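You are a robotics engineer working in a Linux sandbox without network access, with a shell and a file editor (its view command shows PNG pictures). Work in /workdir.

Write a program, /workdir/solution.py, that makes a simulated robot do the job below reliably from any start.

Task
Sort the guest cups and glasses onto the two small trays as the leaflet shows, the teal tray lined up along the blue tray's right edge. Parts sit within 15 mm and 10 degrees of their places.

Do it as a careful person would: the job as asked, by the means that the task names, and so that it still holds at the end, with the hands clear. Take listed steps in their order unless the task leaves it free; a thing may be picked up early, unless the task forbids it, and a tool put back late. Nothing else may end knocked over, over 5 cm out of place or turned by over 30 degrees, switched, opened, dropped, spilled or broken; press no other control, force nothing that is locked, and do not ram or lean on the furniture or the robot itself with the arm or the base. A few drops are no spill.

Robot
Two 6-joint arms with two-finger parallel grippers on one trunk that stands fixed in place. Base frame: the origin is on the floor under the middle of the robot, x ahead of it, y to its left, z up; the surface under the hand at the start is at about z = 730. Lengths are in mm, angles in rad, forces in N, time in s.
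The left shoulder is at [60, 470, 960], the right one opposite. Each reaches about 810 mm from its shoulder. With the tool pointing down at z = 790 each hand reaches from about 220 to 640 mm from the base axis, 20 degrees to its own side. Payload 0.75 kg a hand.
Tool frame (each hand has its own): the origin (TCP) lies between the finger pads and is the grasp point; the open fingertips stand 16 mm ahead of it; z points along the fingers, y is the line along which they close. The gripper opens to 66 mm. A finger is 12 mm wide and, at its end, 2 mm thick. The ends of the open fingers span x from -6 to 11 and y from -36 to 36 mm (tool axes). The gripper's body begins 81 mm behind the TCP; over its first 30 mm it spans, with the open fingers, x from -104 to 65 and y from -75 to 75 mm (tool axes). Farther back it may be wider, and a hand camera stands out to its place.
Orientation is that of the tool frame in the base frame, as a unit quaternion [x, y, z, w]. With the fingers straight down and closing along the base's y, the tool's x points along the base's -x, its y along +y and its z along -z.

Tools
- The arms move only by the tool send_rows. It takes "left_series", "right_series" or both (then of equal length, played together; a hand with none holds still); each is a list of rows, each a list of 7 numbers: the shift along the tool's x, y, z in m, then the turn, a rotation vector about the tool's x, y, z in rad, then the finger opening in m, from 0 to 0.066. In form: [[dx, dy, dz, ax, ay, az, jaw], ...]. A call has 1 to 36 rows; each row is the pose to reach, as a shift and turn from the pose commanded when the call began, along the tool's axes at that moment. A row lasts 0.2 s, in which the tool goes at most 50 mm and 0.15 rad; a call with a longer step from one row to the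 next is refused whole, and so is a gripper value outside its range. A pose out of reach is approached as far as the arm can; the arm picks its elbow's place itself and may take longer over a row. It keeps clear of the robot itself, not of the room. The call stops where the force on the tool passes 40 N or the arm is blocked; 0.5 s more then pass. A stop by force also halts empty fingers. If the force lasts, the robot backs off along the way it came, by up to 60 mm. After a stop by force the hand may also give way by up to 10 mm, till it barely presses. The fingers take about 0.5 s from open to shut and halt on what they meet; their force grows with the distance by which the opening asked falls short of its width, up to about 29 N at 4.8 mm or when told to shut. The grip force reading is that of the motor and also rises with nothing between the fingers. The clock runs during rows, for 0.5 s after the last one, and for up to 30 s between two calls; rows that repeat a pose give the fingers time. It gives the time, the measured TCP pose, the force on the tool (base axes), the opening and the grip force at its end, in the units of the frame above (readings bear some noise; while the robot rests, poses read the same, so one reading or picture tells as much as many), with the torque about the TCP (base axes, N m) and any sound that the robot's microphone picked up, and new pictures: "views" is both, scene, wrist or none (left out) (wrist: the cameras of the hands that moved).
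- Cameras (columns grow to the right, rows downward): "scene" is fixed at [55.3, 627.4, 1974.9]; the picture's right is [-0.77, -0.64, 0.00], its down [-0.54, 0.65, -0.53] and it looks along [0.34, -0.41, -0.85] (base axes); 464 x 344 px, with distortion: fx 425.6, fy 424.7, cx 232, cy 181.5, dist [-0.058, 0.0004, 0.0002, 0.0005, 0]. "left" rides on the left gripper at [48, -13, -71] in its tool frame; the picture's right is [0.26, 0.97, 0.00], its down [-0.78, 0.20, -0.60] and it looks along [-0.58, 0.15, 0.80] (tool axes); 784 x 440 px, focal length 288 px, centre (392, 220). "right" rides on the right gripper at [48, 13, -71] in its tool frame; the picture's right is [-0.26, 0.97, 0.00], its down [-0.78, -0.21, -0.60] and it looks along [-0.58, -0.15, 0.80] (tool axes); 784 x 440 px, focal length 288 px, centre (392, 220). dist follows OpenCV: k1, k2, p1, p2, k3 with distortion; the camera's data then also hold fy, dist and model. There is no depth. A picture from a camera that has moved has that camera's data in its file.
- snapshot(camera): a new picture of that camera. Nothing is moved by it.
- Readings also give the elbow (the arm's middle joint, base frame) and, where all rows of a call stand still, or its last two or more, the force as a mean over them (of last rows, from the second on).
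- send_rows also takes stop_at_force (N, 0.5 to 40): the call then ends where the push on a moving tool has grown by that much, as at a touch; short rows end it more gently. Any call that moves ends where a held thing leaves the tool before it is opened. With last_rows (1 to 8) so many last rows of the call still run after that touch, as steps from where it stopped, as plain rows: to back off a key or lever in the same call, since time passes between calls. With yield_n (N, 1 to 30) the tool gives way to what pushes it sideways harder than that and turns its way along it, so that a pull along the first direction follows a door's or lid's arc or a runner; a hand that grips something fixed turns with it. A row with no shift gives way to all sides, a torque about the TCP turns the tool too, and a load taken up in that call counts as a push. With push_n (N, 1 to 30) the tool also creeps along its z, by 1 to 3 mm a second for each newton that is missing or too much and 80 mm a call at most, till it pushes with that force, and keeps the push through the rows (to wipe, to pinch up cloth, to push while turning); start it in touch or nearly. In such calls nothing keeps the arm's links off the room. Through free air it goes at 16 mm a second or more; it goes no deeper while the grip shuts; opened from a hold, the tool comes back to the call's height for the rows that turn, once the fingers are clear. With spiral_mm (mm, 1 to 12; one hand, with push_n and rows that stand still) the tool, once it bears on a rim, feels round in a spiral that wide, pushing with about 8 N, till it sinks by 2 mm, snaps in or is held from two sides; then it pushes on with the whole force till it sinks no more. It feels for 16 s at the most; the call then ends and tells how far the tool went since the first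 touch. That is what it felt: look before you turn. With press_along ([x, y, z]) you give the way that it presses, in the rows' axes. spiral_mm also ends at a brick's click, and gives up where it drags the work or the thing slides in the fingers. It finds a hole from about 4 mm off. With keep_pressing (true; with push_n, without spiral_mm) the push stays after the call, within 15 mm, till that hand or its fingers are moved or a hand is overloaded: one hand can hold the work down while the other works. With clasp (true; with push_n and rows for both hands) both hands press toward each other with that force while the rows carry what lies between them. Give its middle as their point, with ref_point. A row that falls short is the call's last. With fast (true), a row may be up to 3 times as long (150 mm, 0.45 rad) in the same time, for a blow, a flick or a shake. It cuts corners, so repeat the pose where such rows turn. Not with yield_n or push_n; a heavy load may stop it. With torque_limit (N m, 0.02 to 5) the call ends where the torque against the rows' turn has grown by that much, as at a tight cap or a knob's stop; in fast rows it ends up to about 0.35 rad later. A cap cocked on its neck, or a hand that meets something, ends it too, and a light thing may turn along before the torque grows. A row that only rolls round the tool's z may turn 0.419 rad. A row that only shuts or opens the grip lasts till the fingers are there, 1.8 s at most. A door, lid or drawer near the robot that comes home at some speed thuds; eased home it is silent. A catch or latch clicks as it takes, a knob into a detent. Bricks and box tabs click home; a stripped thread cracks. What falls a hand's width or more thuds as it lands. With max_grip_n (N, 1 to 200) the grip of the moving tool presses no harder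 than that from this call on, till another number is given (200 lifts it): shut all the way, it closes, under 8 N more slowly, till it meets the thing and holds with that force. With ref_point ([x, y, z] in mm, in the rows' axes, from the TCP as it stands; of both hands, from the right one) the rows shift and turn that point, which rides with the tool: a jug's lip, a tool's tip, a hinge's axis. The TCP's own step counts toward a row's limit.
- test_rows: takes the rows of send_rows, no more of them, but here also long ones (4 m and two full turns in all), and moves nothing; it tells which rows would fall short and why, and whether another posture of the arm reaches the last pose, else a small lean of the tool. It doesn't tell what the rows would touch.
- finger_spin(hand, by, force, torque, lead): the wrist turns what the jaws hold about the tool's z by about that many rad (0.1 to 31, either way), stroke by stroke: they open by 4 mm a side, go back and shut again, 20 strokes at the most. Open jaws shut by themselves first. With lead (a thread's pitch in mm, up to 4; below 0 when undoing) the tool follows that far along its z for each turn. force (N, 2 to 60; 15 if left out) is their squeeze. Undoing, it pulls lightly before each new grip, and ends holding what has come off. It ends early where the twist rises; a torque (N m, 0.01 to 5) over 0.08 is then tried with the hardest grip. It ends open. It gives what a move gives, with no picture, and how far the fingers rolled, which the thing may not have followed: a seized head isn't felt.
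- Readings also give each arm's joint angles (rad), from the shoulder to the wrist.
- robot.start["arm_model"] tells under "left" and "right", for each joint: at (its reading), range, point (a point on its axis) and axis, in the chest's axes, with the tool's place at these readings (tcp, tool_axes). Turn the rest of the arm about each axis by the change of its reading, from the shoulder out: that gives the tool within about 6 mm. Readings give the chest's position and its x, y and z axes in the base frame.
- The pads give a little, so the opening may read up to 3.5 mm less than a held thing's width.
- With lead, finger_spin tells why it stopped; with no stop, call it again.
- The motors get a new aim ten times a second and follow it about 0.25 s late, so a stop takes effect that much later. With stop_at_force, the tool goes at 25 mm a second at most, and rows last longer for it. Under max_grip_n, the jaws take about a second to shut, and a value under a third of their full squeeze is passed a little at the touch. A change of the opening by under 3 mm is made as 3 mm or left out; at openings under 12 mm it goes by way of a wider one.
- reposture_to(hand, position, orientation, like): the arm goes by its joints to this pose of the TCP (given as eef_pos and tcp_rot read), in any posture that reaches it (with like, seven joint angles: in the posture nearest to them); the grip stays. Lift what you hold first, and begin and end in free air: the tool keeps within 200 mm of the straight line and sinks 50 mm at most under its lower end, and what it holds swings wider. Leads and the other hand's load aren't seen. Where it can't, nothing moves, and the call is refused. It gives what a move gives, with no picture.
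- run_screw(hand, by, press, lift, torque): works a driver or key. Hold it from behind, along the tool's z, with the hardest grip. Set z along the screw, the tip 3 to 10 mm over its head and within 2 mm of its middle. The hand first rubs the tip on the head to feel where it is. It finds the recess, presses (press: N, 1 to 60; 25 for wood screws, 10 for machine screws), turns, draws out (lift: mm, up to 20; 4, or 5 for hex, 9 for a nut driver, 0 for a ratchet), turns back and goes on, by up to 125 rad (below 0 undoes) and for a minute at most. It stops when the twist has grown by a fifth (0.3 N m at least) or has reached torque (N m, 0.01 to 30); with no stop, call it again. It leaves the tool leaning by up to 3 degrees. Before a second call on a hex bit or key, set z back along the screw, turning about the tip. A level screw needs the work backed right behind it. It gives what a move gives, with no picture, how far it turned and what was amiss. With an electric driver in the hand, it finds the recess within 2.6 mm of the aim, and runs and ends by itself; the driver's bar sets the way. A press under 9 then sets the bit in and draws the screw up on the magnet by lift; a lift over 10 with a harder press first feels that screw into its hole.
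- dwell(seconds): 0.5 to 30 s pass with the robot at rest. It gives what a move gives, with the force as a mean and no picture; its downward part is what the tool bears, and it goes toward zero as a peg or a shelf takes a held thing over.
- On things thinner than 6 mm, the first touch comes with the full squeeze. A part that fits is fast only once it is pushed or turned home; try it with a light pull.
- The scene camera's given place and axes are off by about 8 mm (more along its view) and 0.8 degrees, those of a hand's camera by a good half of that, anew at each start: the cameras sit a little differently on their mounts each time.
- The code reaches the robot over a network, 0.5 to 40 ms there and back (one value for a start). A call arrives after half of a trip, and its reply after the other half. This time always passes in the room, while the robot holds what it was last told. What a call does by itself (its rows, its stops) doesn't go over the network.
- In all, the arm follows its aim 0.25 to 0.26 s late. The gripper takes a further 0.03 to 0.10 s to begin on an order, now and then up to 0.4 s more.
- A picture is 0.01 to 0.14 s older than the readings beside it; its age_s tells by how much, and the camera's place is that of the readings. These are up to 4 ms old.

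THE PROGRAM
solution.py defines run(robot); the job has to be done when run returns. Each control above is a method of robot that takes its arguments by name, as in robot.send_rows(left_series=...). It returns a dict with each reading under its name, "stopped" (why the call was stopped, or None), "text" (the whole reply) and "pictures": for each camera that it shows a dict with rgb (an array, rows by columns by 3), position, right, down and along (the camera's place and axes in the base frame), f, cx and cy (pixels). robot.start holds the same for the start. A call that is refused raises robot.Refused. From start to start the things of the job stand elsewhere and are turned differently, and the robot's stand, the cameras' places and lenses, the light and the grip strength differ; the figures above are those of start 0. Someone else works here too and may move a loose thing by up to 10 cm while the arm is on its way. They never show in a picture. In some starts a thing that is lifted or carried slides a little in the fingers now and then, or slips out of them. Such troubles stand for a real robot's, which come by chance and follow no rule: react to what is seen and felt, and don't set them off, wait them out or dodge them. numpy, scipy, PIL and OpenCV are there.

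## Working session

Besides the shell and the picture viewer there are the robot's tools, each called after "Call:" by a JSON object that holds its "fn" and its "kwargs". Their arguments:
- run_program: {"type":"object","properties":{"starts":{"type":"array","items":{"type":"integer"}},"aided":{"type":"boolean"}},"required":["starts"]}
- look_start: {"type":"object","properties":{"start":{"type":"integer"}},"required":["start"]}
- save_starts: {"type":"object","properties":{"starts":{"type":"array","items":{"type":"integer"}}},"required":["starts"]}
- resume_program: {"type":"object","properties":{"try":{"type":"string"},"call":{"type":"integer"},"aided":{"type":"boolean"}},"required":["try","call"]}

Start 0 reads:
t: 0.0
left_eef_pos: [358.5, 214.0, 983.7]
left_tcp_rot: [0.001, 1.0, 0.005, -0.008]
left_force: [0.6, -0.6, 0.1]
left_ft_torque: [-0.02, -0.02, -0.01]
left_gripper_width: 66.0
left_grasp_force: 0.0
left_joint angles: [0.707, 0.152, 0.0, 1.635, 0.002, 1.375, 0.703]
left_elbow: [138.9, 402.1, 1248.0]
right_eef_pos: [332.5, -119.3, 1052.0]
right_tcp_rot: [-0.002, 1.0, -0.01, -0.007]
right_force: [-0.6, 0.1, -1.3]
right_ft_torque: [0.0, -0.03, 0.02]
right_gripper_width: 66.0
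right_grasp_force: 0.1
right_joint angles: [0.911, 0.318, 0.0, 1.169, 0.0, 1.679, 0.906]
right_elbow: [152.2, -352.0, 1227.3]
chest position: [-0.2, -0.1, 960.0]
chest axes: [[1.0, 0.0, 0.0], [0.0, 1.0, 0.0], [0.0, 0.0, 1.0]]
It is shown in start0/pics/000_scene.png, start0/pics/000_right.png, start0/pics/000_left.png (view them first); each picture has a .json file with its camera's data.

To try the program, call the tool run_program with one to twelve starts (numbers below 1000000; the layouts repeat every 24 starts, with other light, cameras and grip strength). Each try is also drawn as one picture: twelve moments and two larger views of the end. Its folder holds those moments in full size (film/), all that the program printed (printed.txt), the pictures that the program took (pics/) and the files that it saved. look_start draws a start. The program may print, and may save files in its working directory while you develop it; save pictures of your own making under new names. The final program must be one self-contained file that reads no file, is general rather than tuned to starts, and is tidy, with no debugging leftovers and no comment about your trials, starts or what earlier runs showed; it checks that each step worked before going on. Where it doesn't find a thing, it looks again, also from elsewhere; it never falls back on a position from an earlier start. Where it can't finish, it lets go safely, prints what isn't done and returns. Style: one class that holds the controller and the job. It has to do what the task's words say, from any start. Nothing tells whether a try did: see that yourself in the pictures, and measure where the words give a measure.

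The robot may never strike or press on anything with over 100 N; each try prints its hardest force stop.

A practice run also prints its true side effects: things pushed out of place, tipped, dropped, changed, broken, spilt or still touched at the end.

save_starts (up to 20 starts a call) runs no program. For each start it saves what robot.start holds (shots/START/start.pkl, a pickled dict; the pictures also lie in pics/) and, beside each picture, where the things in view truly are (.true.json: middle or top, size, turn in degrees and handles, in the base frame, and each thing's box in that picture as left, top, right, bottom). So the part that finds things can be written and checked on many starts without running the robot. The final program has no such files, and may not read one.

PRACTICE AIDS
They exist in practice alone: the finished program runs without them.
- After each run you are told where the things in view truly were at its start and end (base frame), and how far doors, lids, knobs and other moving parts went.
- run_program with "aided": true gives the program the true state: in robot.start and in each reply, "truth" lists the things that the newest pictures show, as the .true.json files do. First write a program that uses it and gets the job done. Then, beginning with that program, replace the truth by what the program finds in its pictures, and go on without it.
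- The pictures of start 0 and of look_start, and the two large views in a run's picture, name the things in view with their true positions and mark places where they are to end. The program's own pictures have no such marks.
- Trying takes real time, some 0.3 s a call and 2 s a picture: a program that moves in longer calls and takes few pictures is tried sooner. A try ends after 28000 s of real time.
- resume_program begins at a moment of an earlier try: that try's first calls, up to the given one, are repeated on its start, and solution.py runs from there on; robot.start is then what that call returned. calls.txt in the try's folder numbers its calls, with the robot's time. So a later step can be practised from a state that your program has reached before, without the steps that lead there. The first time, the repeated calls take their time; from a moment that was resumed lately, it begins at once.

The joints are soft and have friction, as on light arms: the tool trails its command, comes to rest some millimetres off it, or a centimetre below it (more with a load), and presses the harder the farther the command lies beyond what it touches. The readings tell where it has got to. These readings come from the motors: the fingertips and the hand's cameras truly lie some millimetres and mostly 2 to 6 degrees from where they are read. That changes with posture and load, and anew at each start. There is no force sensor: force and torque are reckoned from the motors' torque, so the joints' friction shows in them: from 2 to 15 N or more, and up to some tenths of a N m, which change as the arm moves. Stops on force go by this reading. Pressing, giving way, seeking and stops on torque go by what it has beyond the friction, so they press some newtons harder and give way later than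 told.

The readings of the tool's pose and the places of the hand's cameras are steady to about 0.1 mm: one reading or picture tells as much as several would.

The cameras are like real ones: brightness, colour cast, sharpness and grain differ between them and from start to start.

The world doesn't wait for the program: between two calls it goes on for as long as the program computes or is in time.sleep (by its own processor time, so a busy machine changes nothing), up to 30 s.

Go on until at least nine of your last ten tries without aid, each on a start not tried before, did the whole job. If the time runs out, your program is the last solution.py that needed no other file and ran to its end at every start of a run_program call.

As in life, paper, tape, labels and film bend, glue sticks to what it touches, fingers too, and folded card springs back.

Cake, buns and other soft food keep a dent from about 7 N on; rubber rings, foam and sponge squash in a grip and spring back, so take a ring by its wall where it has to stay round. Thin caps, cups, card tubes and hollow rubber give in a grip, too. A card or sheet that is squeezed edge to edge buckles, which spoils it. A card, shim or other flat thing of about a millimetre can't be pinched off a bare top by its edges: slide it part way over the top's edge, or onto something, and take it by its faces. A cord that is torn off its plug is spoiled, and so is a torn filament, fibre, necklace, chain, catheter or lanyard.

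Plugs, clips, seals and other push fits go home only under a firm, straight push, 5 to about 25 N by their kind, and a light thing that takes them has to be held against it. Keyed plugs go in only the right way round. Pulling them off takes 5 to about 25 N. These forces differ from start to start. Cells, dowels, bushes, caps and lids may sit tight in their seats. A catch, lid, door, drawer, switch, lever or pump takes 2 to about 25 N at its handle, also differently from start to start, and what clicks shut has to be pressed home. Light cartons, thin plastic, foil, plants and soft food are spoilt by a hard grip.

```bash
cd /workdir; ls -laR . | head -50; cat start0/pics/*.json; nproc; free -g; python3 -c "import cv2, scipy, numpy; print(cv2.__version__, scipy.__version__, numpy.__version__)"
```

```text
.:
total 16
drwxr-xr-x  4 agent agent 4096 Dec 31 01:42 .
drwxr-xr-x 22 root  root  4096 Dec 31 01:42 ..
drwxr-xr-x  2 agent agent 4096 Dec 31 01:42 pics
drwxr-xr-x  3 agent agent 4096 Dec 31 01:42 start0

./pics:
total 8
drwxr-xr-x 2 agent agent 4096 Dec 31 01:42 .
drwxr-xr-x 4 agent agent 4096 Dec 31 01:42 ..

./start0:
total 12
drwxr-xr-x 3 agent agent 4096 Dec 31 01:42 .
drwxr-xr-x 4 agent agent 4096 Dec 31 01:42 ..
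drwxr-xr-x 2 agent agent 4096 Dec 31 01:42 pics

./start0/pics:
total 1192
drwxr-xr-x 2 agent agent   4096 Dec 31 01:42 .
drwxr-xr-x 3 agent agent   4096 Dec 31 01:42 ..
-rw-r--r-- 1 agent agent    196 Jan  1  1970 000_left.json
-rw-r--r-- 1 agent agent 416000 Jan  1  1970 000_left.png
-rw-r--r-- 1 agent agent    197 Jan  1  1970 000_right.json
-rw-r--r-- 1 agent agent 504392 Jan  1  1970 000_right.png
-rw-r--r-- 1 agent agent    273 Jan  1  1970 000_scene.json
-rw-r--r-- 1 agent agent 270370 Jan  1  1970 000_scene.png
{"position": [310.4, 200.9, 1054.4], "right": [-0.2537, 0.9671, 0.0149], "down": [0.7854, 0.1971, 0.5868], "along": [0.5646, 0.1606, -0.8095], "f": 287.6, "cx": 392.0, "cy": 220.0, "age_s": 0.048}{"position": [285.1, -105.8, 1123.1], "right": [0.2521, 0.9674, -0.0214], "down": [0.7844, -0.1914, 0.59], "along": [0.5667, -0.1655, -0.8072], "f": 287.6, "cx": 392.0, "cy": 220.0, "age_s": 0.033}{"position": [55.3, 627.4, 1974.9], "right": [-0.7662, -0.6426, 0.0], "down": [-0.5444, 0.6491, -0.5313], "along": [0.3415, -0.4071, -0.8472], "f": 425.6, "cx": 232.0, "cy": 181.5, "fy": 424.7, "dist": [-0.058, 0.0004, 0.0002, 0.0005, 0], "model": "radial", "age_s": 0.091}2
               total        used        free      shared  buff/cache   available
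Mem:               3           0           3           0           0           3
Swap:              0           0           0
4.12.0 1.16.1 2.3.5
```

View /workdir/start0/pics/000_scene.png

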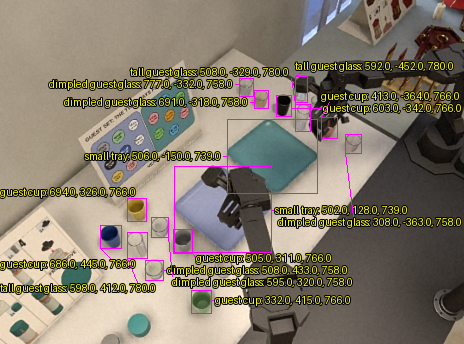

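View /workdir/start0/pics/000_right.png

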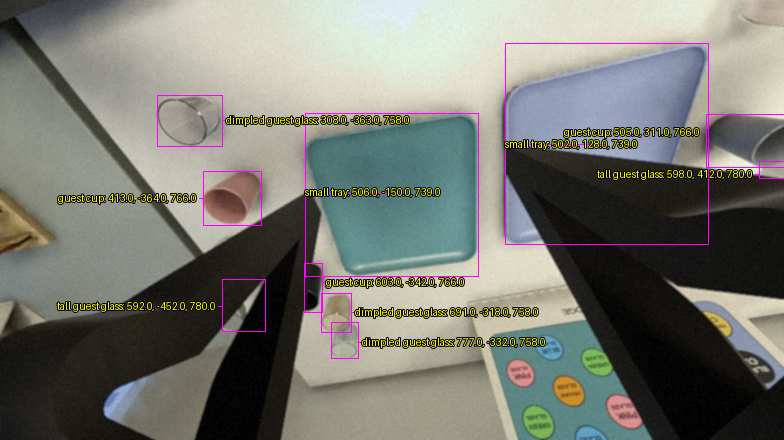

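View /workdir/start0/pics/000_left.png

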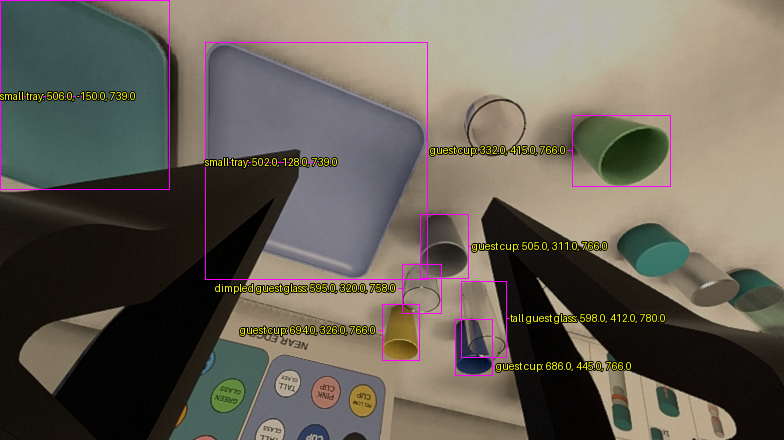

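Call:
{"fn": "save_starts", "kwargs": {"starts": [0,1,2,3,4,5,6,7,8,9,10,11]}}

```text
shots/0: start.pkl, pics/000_scene.true.json, pics/000_right.true.json, pics/000_left.true.json
shots/1: start.pkl, pics/000_scene.true.json, pics/000_right.true.json, pics/000_left.true.json
shots/2: start.pkl, pics/000_scene.true.json, pics/000_right.true.json, pics/000_left.true.json
shots/3: start.pkl, pics/000_scene.true.json, pics/000_right.true.json, pics/000_left.true.json
shots/4: start.pkl, pics/000_scene.true.json, pics/000_right.true.json, pics/000_left.true.json
shots/5: start.pkl, pics/000_scene.true.json, pics/000_right.true.json, pics/000_left.true.json
shots/6: start.pkl, pics/000_scene.true.json, pics/000_right.true.json, pics/000_left.true.json
shots/7: start.pkl, pics/000_scene.true.json, pics/000_right.true.json, pics/000_left.true.json
shots/8: start.pkl, pics/000_scene.true.json, pics/000_right.true.json, pics/000_left.true.json
shots/9: start.pkl, pics/000_scene.true.json, pics/000_right.true.json, pics/000_left.true.json
shots/10: start.pkl, pics/000_scene.true.json, pics/000_right.true.json, pics/000_left.true.json
shots/11: start.pkl, pics/000_scene.true.json, pics/000_right.true.json, pics/000_left.true.json
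```

Call:
{"fn": "look_start", "kwargs": {"start": 1}}

```text
t: 0.0
left_eef_pos: [368.8, 195.1, 976.0]
left_tcp_rot: [0.0, 1.0, 0.007, -0.008]
left_force: [0.4, 1.0, -0.6]
left_ft_torque: [-0.02, -0.01, 0.01]
left_gripper_width: 65.9
left_grasp_force: 0.0
left_joint angles: [0.728, 0.223, 0.0, 1.562, 0.0, 1.377, 0.726]
left_elbow: [152.9, 387.0, 1238.9]
right_eef_pos: [282.1, -58.2, 1056.6]
right_tcp_rot: [-0.003, 1.0, -0.009, -0.006]
right_force: [0.2, 0.2, -0.4]
right_ft_torque: [0.04, -0.06, 0.01]
right_gripper_width: 65.9
right_grasp_force: 0.1
right_joint angles: [1.075, 0.415, 0.0, 1.002, 0.002, 1.745, 1.068]
right_elbow: [144.0, -314.9, 1210.0]
chest position: [0.0, -0.0, 960.1]
chest axes: [[1.0, 0.0, 0.0], [0.0, 1.0, 0.0], [0.0, 0.0, 1.0]]
pictures: runs/002_start1/pics/000_scene.png, runs/002_start1/pics/000_right.png, runs/002_start1/pics/000_left.png
```

```bash
cd /workdir; ls -R shots/0 runs; cat shots/0/pics/000_scene.true.json; echo; python3 -c "
import pickle
s=pickle.load(open('shots/0/start.pkl','rb'))
for k,v in s.items():
    if k=='pictures':
        for c,p in v.items(): print(c,{a:(b.shape if a=='rgb' else b) for a,b in p.items()})
    else: print(k,repr(v))
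"
```

```text
runs:
002_start1

runs/002_start1:
pics

runs/002_start1/pics:
000_left.json
000_left.png
000_right.json
000_right.png
000_scene.json
000_scene.png

shots/0:
pics
start.pkl

shots/0/pics:
000_left.json
000_left.png
000_left.true.json
000_right.json
000_right.png
000_right.true.json
000_scene.json
000_scene.png
000_scene.true.json
{"time_s": 0.0, "things": [{"name": "small tray", "centre": [502.0, 128.0, 739.0], "size": [235.0, 255.0, 18.0], "yaw": -92.0, "tilt": 0, "foot_top_z": [730.0, 748.0], "box": [174, 166, 271, 252]}, {"name": "small tray", "centre": [506.0, -150.0, 739.0], "size": [235.0, 255.0, 18.0], "yaw": -95.0, "tilt": 0, "foot_top_z": [730.0, 748.0], "box": [227, 119, 317, 193]}, {"name": "guest cup", "centre": [505.0, 311.0, 766.0], "size": [56.0, 56.0, 72.0], "yaw": -49.0, "tilt": 0, "foot_top_z": [730.0, 802.0], "box": [173, 229, 192, 253]}, {"name": "guest cup", "centre": [332.0, 415.0, 766.0], "size": [56.0, 56.0, 72.0], "yaw": 113.0, "tilt": 0, "foot_top_z": [730.0, 802.0], "box": [191, 290, 211, 313]}, {"name": "guest cup", "centre": [603.0, -342.0, 766.0], "size": [56.0, 56.0, 72.0], "yaw": 49.0, "tilt": 0, "foot_top_z": [730.0, 802.0], "box": [276, 95, 291, 116]}, {"name": "guest cup", "centre": [686.0, 445.0, 766.0], "size": [56.0, 56.0, 72.0], "yaw": -58.0, "tilt": 0, "foot_top_z": [730.0, 802.0], "box": [100, 225, 121, 248]}, {"name": "guest cup", "centre": [694.0, 326.0, 766.0], "size": [56.0, 56.0, 72.0], "yaw": 62.0, "tilt": 0, "foot_top_z": [730.0, 802.0], "box": [127, 198, 146, 221]}, {"name": "guest cup", "centre": [413.0, -364.0, 766.0], "size": [56.0, 56.0, 72.0], "yaw": 118.0, "tilt": 0, "foot_top_z": [730.0, 802.0], "box": [321, 117, 337, 138]}, {"name": "tall guest glass", "centre": [598.0, 412.0, 780.0], "size": [47.0,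 47.0, 100.0], "yaw": 106.0, "tilt": 0, "foot_top_z": [730.0, 830.0], "box": [127, 232, 147, 258]}, {"name": "tall guest glass", "centre": [508.0, -329.0, 780.0], "size": [47.0, 47.0, 100.0], "yaw": 131.0, "tilt": 0, "foot_top_z": [730.0, 830.0], "box": [295, 104, 310, 131]}, {"name": "tall guest glass", "centre": [592.0, -452.0, 780.0], "size": [47.0, 47.0, 100.0], "yaw": -156.0, "tilt": 0, "foot_top_z": [730.0, 830.0], "box": [295, 76, 307, 102]}, {"name": "dimpled guest glass", "centre": [308.0, -363.0, 758.0], "size": [53.0, 53.0, 56.0], "yaw": 157.0, "tilt": 0, "foot_top_z": [730.0, 786.0], "box": [345, 134, 361, 153]}, {"name": "dimpled guest glass", "centre": [508.0, 433.0, 758.0], "size": [53.0, 53.0, 56.0], "yaw": 5.0, "tilt": 0, "foot_top_z": [730.0, 786.0], "box": [145, 260, 163, 280]}, {"name": "dimpled guest glass", "centre": [777.0, -332.0, 758.0], "size": [53.0, 53.0, 56.0], "yaw": 86.0, "tilt": 0, "foot_top_z": [730.0, 786.0], "box": [239, 78, 253, 96]}, {"name": "dimpled guest glass", "centre": [691.0, -318.0, 758.0], "size": [53.0, 53.0, 56.0], "yaw": 168.0, "tilt": 0, "foot_top_z": [730.0, 786.0], "box": [254, 90, 268, 108]}, {"name": "dimpled guest glass", "centre": [595.0, 320.0, 758.0], "size": [53.0, 53.0, 56.0], "yaw": 50.0, "tilt": 0, "foot_top_z": [730.0, 786.0], "box": [151, 217, 168, 237]}]}
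stopped None
text 't: 0.0\nleft_eef_pos: [358.5, 214.0, 983.7]\nleft_tcp_rot: [0.001, 1.0, 0.005, -0.008]\nleft_force: [0.6, -0.6, 0.1]\nleft_ft_torque: [-0.02, -0.02, -0.01]\nleft_gripper_width: 66.0\nleft_grasp_force: 0.0\nleft_joint angles: [0.707, 0.152, 0.0, 1.635, 0.002, 1.375, 0.703]\nleft_elbow: [138.9, 402.1, 1248.0]\nright_eef_pos: [332.5, -119.3, 1052.0]\nright_tcp_rot: [-0.002, 1.0, -0.01, -0.007]\nright_force: [-0.6, 0.1, -1.3]\nright_ft_torque: [0.0, -0.03, 0.02]\nright_gripper_width: 66.0\nright_grasp_force: 0.1\nright_joint angles: [0.911, 0.318, 0.0, 1.169, 0.0, 1.679, 0.906]\nright_elbow: [152.2, -352.0, 1227.3]\nchest position: [-0.2, -0.1, 960.0]\nchest axes: [[1.0, 0.0, 0.0], [0.0, 1.0, 0.0], [0.0, 0.0, 1.0]]'
t 0.0
left_eef_pos [358.5, 214.0, 983.7]
left_tcp_rot [0.001, 1.0, 0.005, -0.008]
left_force [0.6, -0.6, 0.1]
left_ft_torque [-0.02, -0.02, -0.01]
left_gripper_width 66.0
left_grasp_force 0.0
left_joint angles [0.707, 0.152, 0.0, 1.635, 0.002, 1.375, 0.703]
left_elbow [138.9, 402.1, 1248.0]
right_eef_pos [332.5, -119.3, 1052.0]
right_tcp_rot [-0.002, 1.0, -0.01, -0.007]
right_force [-0.6, 0.1, -1.3]
right_ft_torque [0.0, -0.03, 0.02]
right_gripper_width 66.0
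right_grasp_force 0.1
right_joint angles [0.911, 0.318, 0.0, 1.169, 0.0, 1.679, 0.906]
right_elbow [152.2, -352.0, 1227.3]
chest position [-0.2, -0.1, 960.0]
chest axes [[1.0, 0.0, 0.0], [0.0, 1.0, 0.0], [0.0, 0.0, 1.0]]
scene {'position': array([  55.3,  627.4, 1974.9]), 'right': array([-0.7662, -0.6426,  0.    ]), 'down': array([-0.5444,  0.6491, -0.5313]), 'along': array([ 0.3415, -0.4071, -0.8472]), 'f': 425.6, 'cx': 232.0, 'cy': 181.5, 'fy': 424.7, 'dist': array([-0.058 ,  0.0004,  0.0002,  0.0005,  0.    ]), 'model': 'radial', 'age_s': 0.091, 'rgb': (344, 464, 3)}
right {'position': array([ 285.1, -105.8, 1123.1]), 'right': array([ 0.2521,  0.9674, -0.0214]), 'down': array([ 0.7844, -0.1914,  0.59  ]), 'along': array([ 0.5667, -0.1655, -0.8072]), 'f': 287.6, 'cx': 392.0, 'cy': 220.0, 'age_s': 0.033, 'rgb': (440, 784, 3)}
left {'position': array([ 310.4,  200.9, 1054.4]), 'right': array([-0.2537,  0.9671,  0.0149]), 'down': array([0.7854, 0.1971, 0.5868]), 'along': array([ 0.5646,  0.1606, -0.8095]), 'f': 287.6, 'cx': 392.0, 'cy': 220.0, 'age_s': 0.048, 'rgb': (440, 784, 3)}
arm_model {'left': {'at': [0.70756, 0.15115, 0.0, 1.6352, 0.00262, 1.37532, 0.70372], 'range': [[-3.05433, 3.05433], [-1.81514, 1.22173], [0.0, 0.0], [0.03491, 3.10669], [-3.05433, 3.05433], [-1.8326, 2.19911], [-3.05433, 3.05433]], 'point': [[60.0, 470.0, -48.0], [60.0, 470.0, 0.0], [60.0, 470.0, 0.0], [139.1, 402.4, 287.6], [287.5, 275.4, 244.8], [361.8, 211.9, 223.4], [360.0, 213.1, 118.7]], 'axis': [[0.0, 0.0, -1.0], [0.65, 0.7599, 0.0], [0.0, 0.0, 0.0], [0.65, 0.7599, 0.0], [-0.7424, 0.635, 0.2139], [0.6496, 0.7603, -0.0025], [0.0169, -0.0111, 0.9998]], 'slides': [False, False, False, False, False, False, False], 'tcp': [358.5, 214.1, 23.7], 'tool_axes': [[-0.9999, 0.0024, 0.0161], [0.0026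, 0.9999, 0.0111], [-0.0161, 0.0111, -0.9998]]}, 'right': {'at': [0.91036, 0.31678, 0.0, 1.16989, 0.00017, 1.67883, 0.906], 'range': [[-3.05433, 3.05433], [-1.81514, 1.22173], [0.0, 0.0], [0.03491, 3.10669], [-3.05433, 3.05433], [-1.8326, 2.19911], [-3.05433, 3.05433]], 'point': [[60.0, -470.0, -48.1], [60.0, -470.0, 0.0], [60.0, -470.0, 0.0], [152.0, -351.5, 266.5], [274.3, -194.1, 283.3], [335.4, -115.4, 291.7], [333.9, -117.4, 187.0]], 'axis': [[0.0, 0.0, 1.0], [-0.7897, 0.6135, 0.0], [0.0, 0.0, 0.0], [-0.7897, 0.6135, 0.0], [0.6113, 0.7869, 0.0841], [-0.7897, 0.6134, 0.0001], [-0.0147, -0.0187, -0.9997]], 'slides': [False, False, False, False, False, False, False], 'tcp': [332.6, -119.2, 92.1], 'tool_axes': [[-0.9999, -0.0035, 0.014], [-0.0038, 0.9998, -0.0187], [-0.0139, -0.0187, -0.9997]]}}
```

View /workdir/runs/002_start1/pics/000_scene.png

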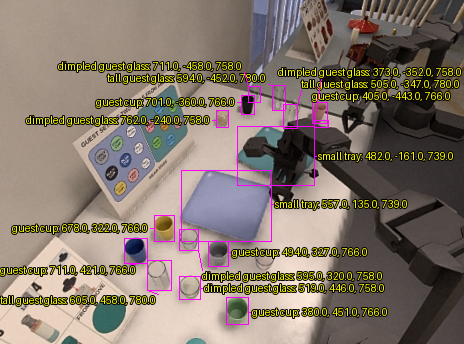

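Call:
{"fn": "save_starts", "kwargs": {"starts": [12,13,14,15,16,17,18,19,20,21,22,23]}}

```text
shots/12: start.pkl, pics/000_scene.true.json, pics/000_right.true.json, pics/000_left.true.json
shots/13: start.pkl, pics/000_scene.true.json, pics/000_right.true.json, pics/000_left.true.json
shots/14: start.pkl, pics/000_scene.true.json, pics/000_right.true.json, pics/000_left.true.json
shots/15: start.pkl, pics/000_scene.true.json, pics/000_right.true.json, pics/000_left.true.json
shots/16: start.pkl, pics/000_scene.true.json, pics/000_right.true.json, pics/000_left.true.json
shots/17: start.pkl, pics/000_scene.true.json, pics/000_right.true.json, pics/000_left.true.json
shots/18: start.pkl, pics/000_scene.true.json, pics/000_right.true.json, pics/000_left.true.json
shots/19: start.pkl, pics/000_scene.true.json, pics/000_right.true.json, pics/000_left.true.json
shots/20: start.pkl, pics/000_scene.true.json, pics/000_right.true.json, pics/000_left.true.json
shots/21: start.pkl, pics/000_scene.true.json, pics/000_right.true.json, pics/000_left.true.json
shots/22: start.pkl, pics/000_scene.true.json, pics/000_right.true.json, pics/000_left.true.json
shots/23: start.pkl, pics/000_scene.true.json, pics/000_right.true.json, pics/000_left.true.json
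```

```bash
cd /workdir; mkdir -p v; python3 -c "
import pickle,cv2,numpy as np
s=pickle.load(open('shots/0/start.pkl','rb'))
im=s['pictures']['scene']['rgb']
cv2.imwrite('v/a.png',cv2.resize(im[...,::-1],None,fx=3.5,fy=3.5,interpolation=cv2.INTER_CUBIC))
ims=[]
for i in range(12):
    s=pickle.load(open(f'shots/{i}/start.pkl','rb'))
    ims.append(s['pictures']['scene']['rgb'][...,::-1])
    print(i,s['pictures']['scene']['position'],s['pictures']['scene']['along'],s['pictures']['scene']['f'],s['pictures']['left']['f'],s['pictures']['right']['f'], s['left_eef_pos'], s['right_eef_pos'])
cv2.imwrite('v/b.png',np.vstack([np.hstack(ims[i:i+4]) for i in (0,4,8)]))
"
```

```text
0 [  55.3  627.4 1974.9] [ 0.3415 -0.4071 -0.8472] 425.6 287.6 287.6 [358.5, 214.0, 983.7] [332.5, -119.3, 1052.0]
1 [ 289.7  673.  1584.5] [ 0.2721 -0.5749 -0.7717] 304.0 287.6 287.6 [368.8, 195.1, 976.0] [282.1, -58.2, 1056.6]
2 [ -43.5 -991.1 2161.4] [ 0.3214  0.5607 -0.7631] 454.3 287.6 287.6 [367.5, 199.3, 1021.3] [342.1, -82.2, 1005.7]
3 [ -52.5  695.5 1865.2] [ 0.4256 -0.4797 -0.7673] 452.0 287.6 287.6 [313.2, 166.1, 1039.0] [381.4, -167.7, 986.6]
4 [ 179.2  685.9 1556.2] [ 0.384  -0.5432 -0.7467] 324.4 287.6 287.6 [430.7, 323.6, 980.8] [337.6, -100.8, 1020.9]
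5 [ 173.   907.7 1826.9] [ 0.2843 -0.6022 -0.746 ] 416.4 287.6 287.6 [370.9, 192.4, 1027.4] [325.4, -138.4, 1058.9]
6 [  106.1 -1140.   2116.2] [ 0.2505  0.6378 -0.7284] 454.3 287.6 287.6 [348.3, 232.3, 1053.9] [333.6, -113.0, 975.4]
7 [ 354.   769.6 1446. ] [ 0.2419 -0.7024 -0.6694] 329.4 287.6 287.6 [319.8, 152.2, 1040.2] [280.8, -68.1, 1063.3]
8 [ 508.   706.8 1624.2] [ 0.0031 -0.6216 -0.7833] 333.7 287.6 287.6 [412.7, 263.6, 1013.7] [334.6, -111.4, 1039.8]
9 [ 206.6 -468.1 1688. ] [ 0.2838  0.4227 -0.8607] 281.9 287.6 287.6 [393.7, 253.3, 1035.3] [332.1, -117.7, 982.6]
10 [ 134.8 -989.4 2266.5] [ 0.2264  0.5463 -0.8064] 454.3 287.6 287.6 [460.3, 276.8, 966.5] [326.0, -135.6, 1006.7]
11 [ -91.7 1162.  2045.5] [ 0.361  -0.6268 -0.6905] 454.3 287.6 287.6 [365.2, 204.1, 1014.7] [341.4, -86.3, 995.2]
```

View /workdir/v/a.png

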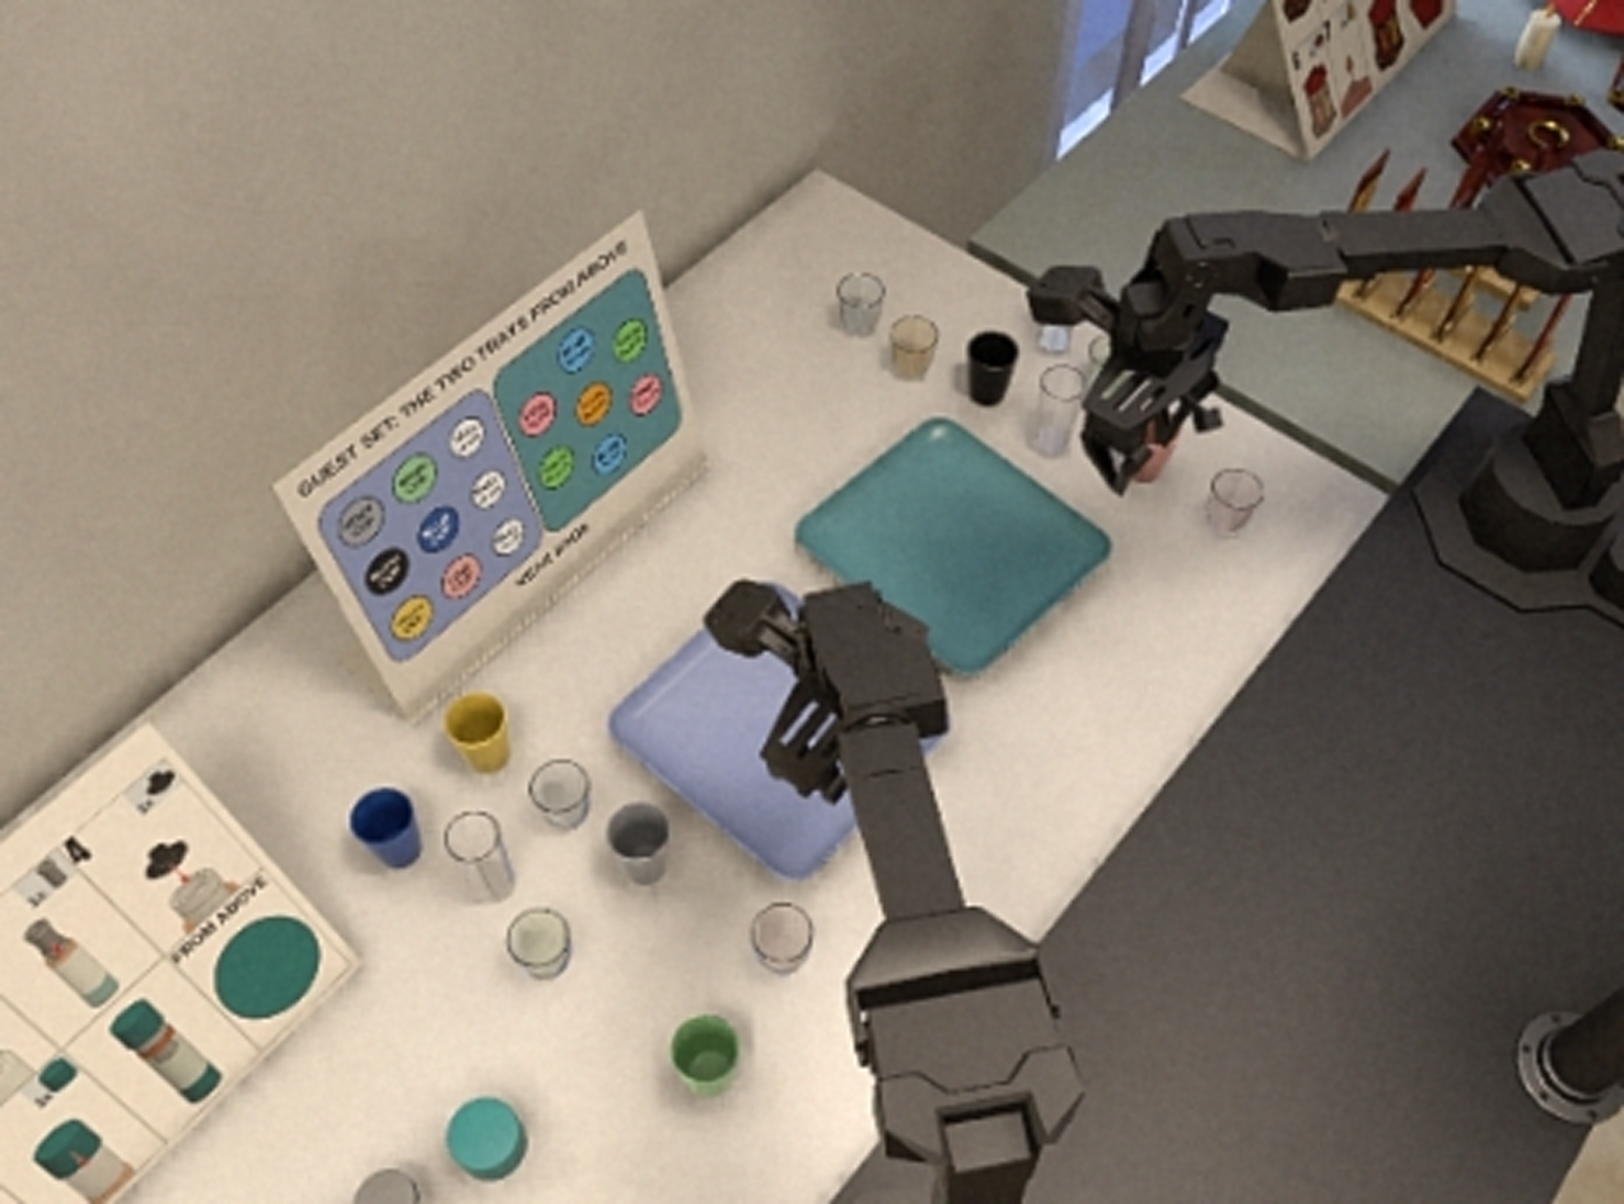

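View /workdir/v/b.png

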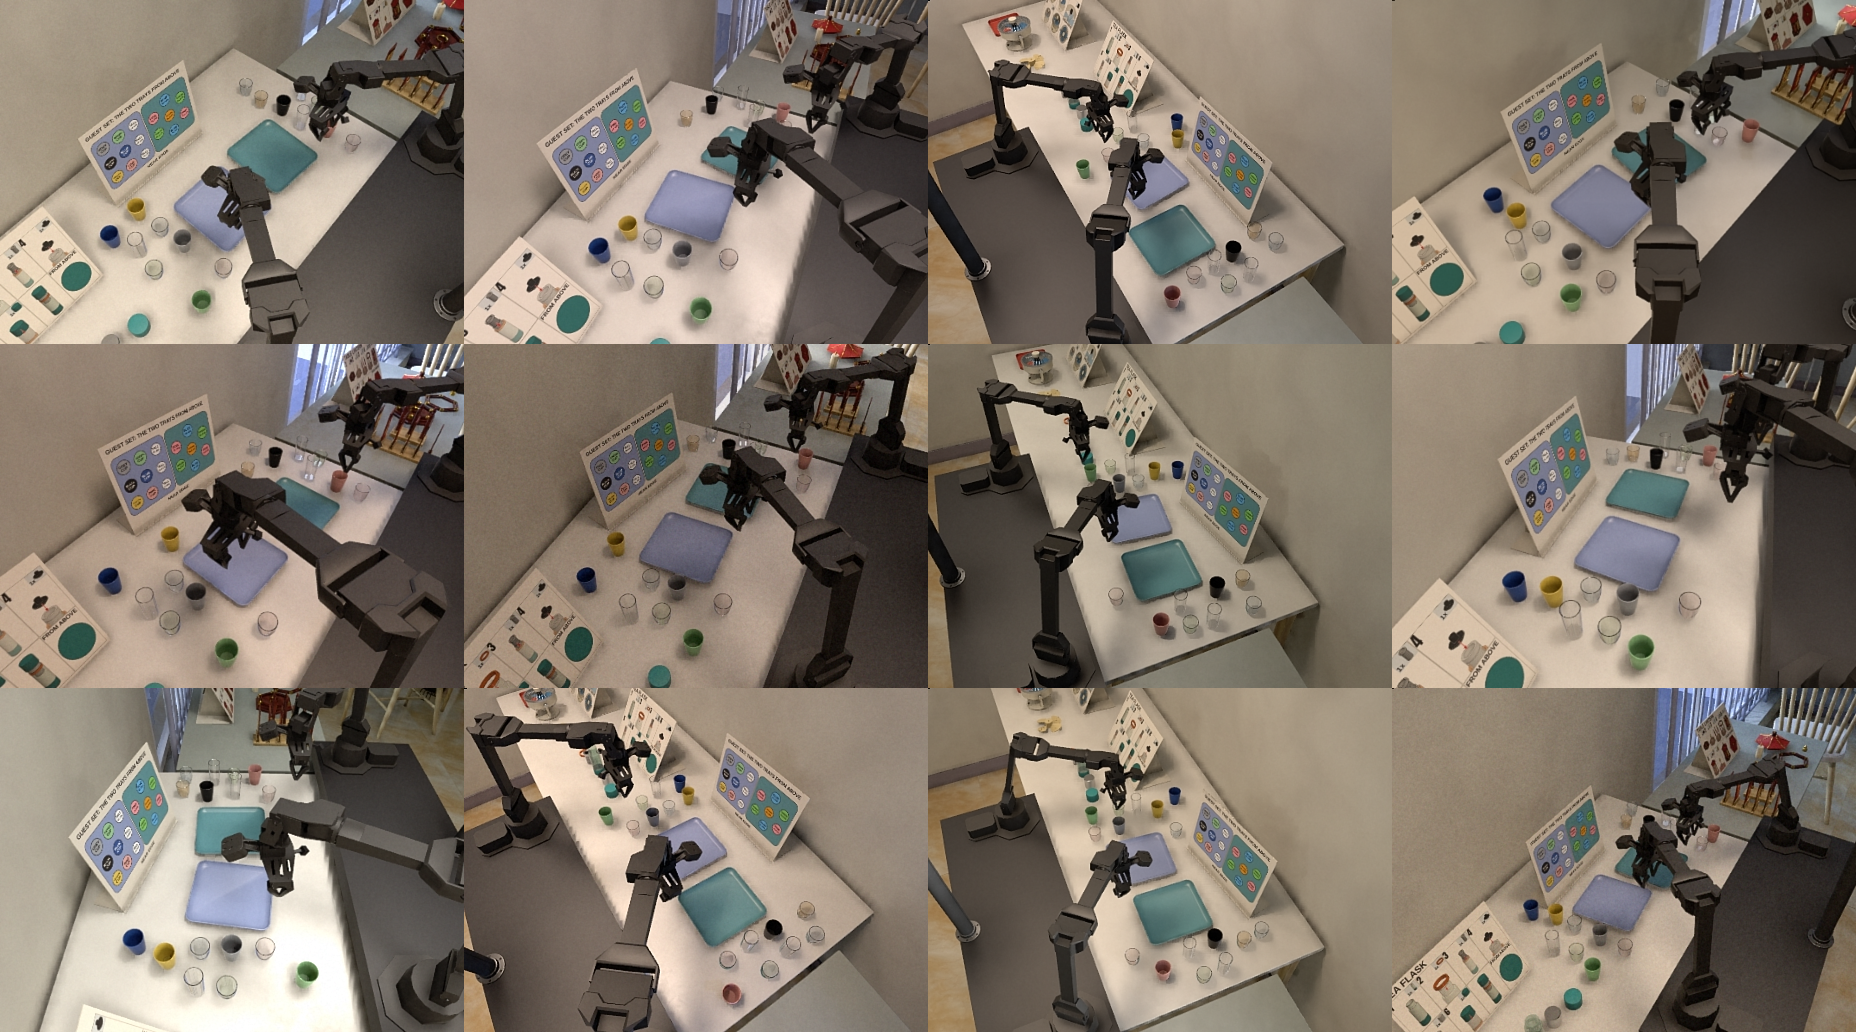

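```bash
cd /workdir; python3 -c "
import json
for i in range(24):
    T={}
    for c in ('scene','left','right'):
        for t in json.load(open(f'shots/{i}/pics/000_{c}.true.json'))['things']:
            T[(t['name'],tuple(t['centre']))]=t
    print(i,len(T))
    by={}
    for (n,c),t in T.items(): by.setdefault(n,[]).append((int(c[0]),int(c[1]))+((int(t['yaw']),) if 'tray' in n else ())+((c[2],) if 0 else ()))
    for n in by: print('   ',n,sorted(by[n],key=lambda a:(a[1]<0,a[0])))
print(set((t['name'],tuple(t['size']),tuple(t['foot_top_z'])) for t in T.values()))
print([set(t.keys()) for t in T.values()][:3])
"; python3 -c "
import json
S=set()
for i in range(24):
    for c in ('scene','left','right'):
        for t in json.load(open(f'/workdir/shots/{i}/pics/000_{c}.true.json'))['things']:
            S.add((t['name'],tuple(t['size']),tuple(t['foot_top_z'])))
for s in sorted(S): print(s)
"
```

```text
0 16
    small tray [(502, 128, -92), (506, -150, -95)]
    guest cup [(332, 415), (505, 311), (686, 445), (694, 326), (413, -364), (603, -342)]
    tall guest glass [(598, 412), (508, -329), (592, -452)]
    dimpled guest glass [(508, 433), (595, 320), (308, -363), (691, -318), (777, -332)]
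1 16
    small tray [(557, 135, -85), (482, -161, -99)]
    guest cup [(380, 451), (494, 327), (678, 322), (711, 421), (405, -443), (701, -360)]
    tall guest glass [(605, 458), (505, -347), (594, -452)]
    dimpled guest glass [(519, 446), (595, 320), (373, -352), (711, -458), (762, -240)]
2 16
    small tray [(519, 134, -83), (447, -166, -88)]
    guest cup [(300, 300), (511, 325), (730, 255), (782, 349), (321, -385), (595, -342)]
    tall guest glass [(607, 449), (508, -350), (597, -438)]
    dimpled guest glass [(517, 421), (597, 327), (428, -350), (720, -304), (756, -383)]
3 16
    small tray [(543, 115, -89), (540, -158, -99)]
    guest cup [(379, 410), (465, 321), (688, 332), (787, 341), (360, -442), (618, -355)]
    tall guest glass [(604, 404), (507, -352), (598, -446)]
    dimpled guest glass [(513, 432), (595, 320), (429, -353), (744, -436), (748, -298)]
4 16
    small tray [(512, 189, -94), (471, -117, -94)]
    guest cup [(353, 450), (511, 375), (705, 266), (738, 480), (396, -309), (663, -294)]
    tall guest glass [(597, 471), (507, -302), (600, -391)]
    dimpled guest glass [(519, 471), (595, 370), (304, -310), (709, -167), (769, -314)]
5 16
    small tray [(563, 139, -88), (545, -166, -87)]
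    guest cup [(389, 456), (508, 317), (761, 253), (766, 410), (325, -433), (620, -359)]
    tall guest glass [(595, 446), (508, -354), (592, -458)]
    dimpled guest glass [(510, 412), (595, 320), (293, -298), (727, -432), (770, -341)]
6 16
    small tray [(515, 125, -96), (511, -163, -92)]
    guest cup [(415, 442), (511, 325), (687, 347), (787, 314), (416, -403), (657, -337)]
    tall guest glass [(595, 418), (507, -352), (589, -446)]
    dimpled guest glass [(511, 457), (596, 312), (312, -239), (744, -450), (764, -333)]
7 16
    small tray [(556, 135, -95), (581, -162, -91)]
    guest cup [(426, 444), (497, 322), (682, 363), (778, 380), (410, -443), (606, -349)]
    tall guest glass [(597, 426), (505, -352), (596, -444)]
    dimpled guest glass [(510, 412), (595, 320), (355, -352), (709, -371), (780, -321)]
8 16
    small tray [(514, 125, -97), (519, -153, -88)]
    guest cup [(319, 397), (511, 325), (686, 352), (775, 312), (428, -443), (618, -332)]
    tall guest glass [(601, 423), (507, -352), (594, -437)]
    dimpled guest glass [(522, 430), (596, 324), (376, -330), (712, -447), (715, -357)]
9 16
    small tray [(557, 113, -90), (524, -173, -91)]
    guest cup [(344, 419), (508, 304), (701, 330), (712, 419), (362, -437), (600, -352)]
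    tall guest glass [(602, 450), (506, -341), (604, -429)]
    dimpled guest glass [(510, 412), (595, 320), (415, -349), (714, -446), (751, -362)]
10 16
    small tray [(503, 138, -95), (523, -152, -92)]
    guest cup [(386, 430), (477, 323), (670, 351), (775, 398), (389, -379), (610, -337)]
    tall guest glass [(590, 406), (506, -342), (595, -444)]
    dimpled guest glass [(510, 424), (699, 209), (310, -286), (709, -380), (788, -369)]
11 16
    small tray [(542, 133, -84), (513, -144, -89)]
    guest cup [(427, 459), (483, 322), (678, 321), (771, 349), (350, -435), (637, -351)]
    tall guest glass [(601, 443), (508, -352), (588, -434)]
    dimpled guest glass [(517, 424), (595, 320), (368, -349), (741, -324), (768, -429)]
12 16
    small tray [(492, 128, -97), (621, -162, -91)]
    guest cup [(289, 377), (581, 314), (709, 409), (715, 324), (307, -422), (633, -354)]
    tall guest glass [(592, 448), (507, -338), (588, -450)]
    dimpled guest glass [(514, 447), (691, 219), (288, -247), (716, -443), (735, -344)]
13 16
    small tray [(495, 130, -98), (532, -152, -94)]
    guest cup [(426, 448), (503, 315), (678, 320), (722, 428), (382, -427), (681, -359)]
    tall guest glass [(606, 423), (505, -338), (597, -448)]
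    dimpled guest glass [(521, 418), (595, 320), (414, -347), (770, -267), (776, -391)]
14 16
    small tray [(493, 136, -92), (495, -164, -98)]
    guest cup [(406, 455), (466, 324), (728, 412), (742, 304), (414, -443), (621, -369)]
    tall guest glass [(605, 437), (507, -352), (598, -456)]
    dimpled guest glass [(510, 412), (694, 195), (390, -351), (684, -276), (776, -320)]
15 16
    small tray [(512, 121, -91), (515, -159, -99)]
    guest cup [(427, 420), (478, 324), (547, 502), (692, 290), (415, -415), (597, -353)]
    tall guest glass [(602, 422), (507, -352), (603, -436)]
    dimpled guest glass [(510, 412), (595, 320), (311, -350), (762, -252), (800, -389)]
16 16
    small tray [(531, 131, -85), (501, -139, -91)]
    guest cup [(348, 426), (511, 325), (748, 276), (768, 390), (425, -341), (607, -320)]
    tall guest glass [(593, 461), (508, -352), (596, -438)]
    dimpled guest glass [(510, 412), (595, 320), (332, -368), (680, -445), (725, -334)]
17 16
    small tray [(524, 123, -91), (472, -164, -91)]
    guest cup [(438, 472), (509, 297), (670, 407), (695, 323), (284, -437), (609, -363)]
    tall guest glass [(594, 411), (507, -352), (592, -448)]
    dimpled guest glass [(514, 446), (595, 320), (326, -349), (690, -227), (771, -421)]
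18 16
    small tray [(557, 189, -86), (568, -106, -83)]
    guest cup [(357, 441), (511, 375), (703, 411), (803, 429), (401, -384), (607, -299)]
    tall guest glass [(607, 457), (510, -294), (594, -390)]
    dimpled guest glass [(528, 503), (595, 370), (315, -290), (701, -302), (728, -390)]
19 16
    small tray [(532, 143, -91), (452, -160, -97)]
    guest cup [(383, 408), (489, 318), (697, 438), (705, 308), (376, -424), (598, -350)]
    tall guest glass [(592, 447), (507, -350), (593, -433)]
    dimpled guest glass [(510, 412), (595, 320), (403, -340), (695, -397), (778, -366)]
20 16
    small tray [(503, 138, -87), (448, -167, -94)]
    guest cup [(326, 413), (513, 355), (728, 285), (766, 380), (404, -451), (609, -350)]
    tall guest glass [(601, 443), (508, -352), (597, -435)]
    dimpled guest glass [(511, 455), (599, 337), (425, -349), (651, -247), (754, -403)]
21 16
    small tray [(505, 145, -88), (478, -145, -95)]
    guest cup [(330, 371), (496, 323), (677, 358), (789, 367), (394, -360), (596, -346)]
    tall guest glass [(609, 441), (508, -352), (592, -448)]
    dimpled guest glass [(535, 417), (595, 320), (294, -349), (683, -265), (785, -318)]
22 16
    small tray [(488, 134, -89), (433, -147, -103)]
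    guest cup [(405, 406), (518, 326), (706, 328), (753, 427), (403, -435), (596, -346)]
    tall guest glass [(604, 452), (508, -352), (598, -436)]
    dimpled guest glass [(518, 422), (595, 320), (418, -336), (697, -298), (782, -380)]
23 16
    small tray [(497, 141, -90), (606, -154, -95)]
    guest cup [(390, 388), (494, 323), (679, 419), (692, 267), (310, -393), (562, -345)]
    tall guest glass [(605, 442), (391, -268), (593, -435)]
    dimpled guest glass [(527, 415), (595, 320), (439, -347), (736, -328), (783, -440)]
{('small tray', (235.0, 255.0, 18.0), (730.0, 748.0)), ('dimpled guest glass', (53.0, 53.0, 56.0), (730.0, 786.0)), ('guest cup', (56.0, 56.0, 72.0), (730.0, 802.0)), ('tall guest glass', (47.0, 47.0, 100.0), (730.0, 830.0))}
[{'name', 'yaw', 'box', 'tilt', 'size', 'centre', 'foot_top_z'}, {'name', 'yaw', 'box', 'tilt', 'size', 'centre', 'foot_top_z'}, {'name', 'yaw', 'tilt', 'size', 'centre', 'foot_top_z'}]
('dimpled guest glass', (53.0, 53.0, 56.0), (730.0, 786.0))
('guest cup', (56.0, 56.0, 72.0), (730.0, 802.0))
('small tray', (235.0, 255.0, 18.0), (730.0, 748.0))
('tall guest glass', (47.0, 47.0, 100.0), (730.0, 830.0))
```

```bash
cd /workdir; python3 -c "
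import pickle,cv2,numpy as np
ims=[]
for i in range(12,24):
    s=pickle.load(open(f'shots/{i}/start.pkl','rb'))
    ims.append(s['pictures']['scene']['rgb'][...,::-1])
    print(i,s['pictures']['scene']['position'],s['pictures']['scene']['along'],s['pictures']['scene']['f'],s['pictures']['left']['f'],s['pictures']['right']['f'], s['left_eef_pos'], s['right_eef_pos'],s['chest position'])
cv2.imwrite('v/b.png',np.vstack([np.hstack(ims[i:i+4]) for i in (0,4,8)]))
ims=[]
for i in range(4):
    s=pickle.load(open(f'shots/{i}/start.pkl','rb'))
    ims.append(np.hstack([s['pictures'][c]['rgb'][::-1,::-1,::-1] for c in ('left','right')]))
cv2.imwrite('v/a.png',np.vstack(ims))
"
```

```text
12 [-165.9 1194.5 1972.6] [ 0.3938 -0.6503 -0.6496] 454.3 287.6 287.6 [412.1, 187.5, 961.2] [332.2, -118.2, 1046.9] [0.1, 0.0, 960.1]
13 [-478.1 -833.9 2046.5] [ 0.5516  0.4767 -0.6844] 454.3 287.6 287.6 [355.7, 220.0, 964.3] [395.2, -129.6, 959.2] [0.0, 0.2, 960.1]
14 [  41.3  870.3 1793.6] [ 0.3873 -0.5741 -0.7214] 435.2 287.6 287.6 [382.9, 166.9, 985.6] [333.6, -115.4, 994.9] [-0.1, -0.0, 960.0]
15 [ 278.8 -742.4 1424.8] [ 0.3056  0.6947 -0.6512] 319.1 287.6 287.6 [326.4, 137.0, 1055.6] [339.0, -95.0, 994.6] [-0.1, -0.2, 959.9]
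16 [ 271.2 -525.2 1668. ] [ 0.2334  0.5    -0.834 ] 292.8 287.6 287.6 [355.3, 219.8, 1039.9] [280.9, -66.0, 1023.0] [-0.3, 0.1, 960.2]
17 [-339.1 -844.6 2178. ] [ 0.4547  0.4605 -0.7624] 454.3 287.6 287.6 [474.9, 284.8, 956.9] [278.9, -74.8, 1033.1] [-0.1, 0.0, 960.0]
18 [ 356.  -553.1 1636.6] [ 0.1789  0.539  -0.8231] 287.8 287.6 287.6 [432.3, 297.9, 1001.9] [280.1, -70.1, 1054.8] [0.1, -0.1, 960.0]
19 [ -11.4 -624.1 1941.3] [ 0.37    0.4466 -0.8147] 408.8 287.6 287.6 [425.2, 283.7, 963.4] [338.4, -98.3, 975.7] [-0.0, 0.0, 960.0]
20 [ 193.7  874.6 1883.2] [ 0.2792 -0.5699 -0.7728] 427.7 287.6 287.6 [357.7, 216.3, 996.8] [392.1, -140.1, 965.2] [-0.1, 0.0, 960.1]
21 [  255.  -1406.6  1834.5] [ 0.1784  0.7964 -0.5778] 454.3 287.6 287.6 [305.4, 179.9, 1063.9] [336.2, -106.1, 997.3] [0.0, -0.1, 960.1]
22 [ 360.9 -726.4 1538. ] [ 0.2123  0.6513 -0.7285] 302.9 287.6 287.6 [350.3, 228.7, 1011.6] [282.3, -59.0, 1022.5] [0.1, -0.1, 959.9]
23 [ 119.6 -463.1 1663.4] [ 0.373   0.4028 -0.8358] 299.7 287.6 287.6 [314.8, 161.5, 1051.3] [279.9, -69.0, 935.8] [-0.0, 0.2, 959.9]
```

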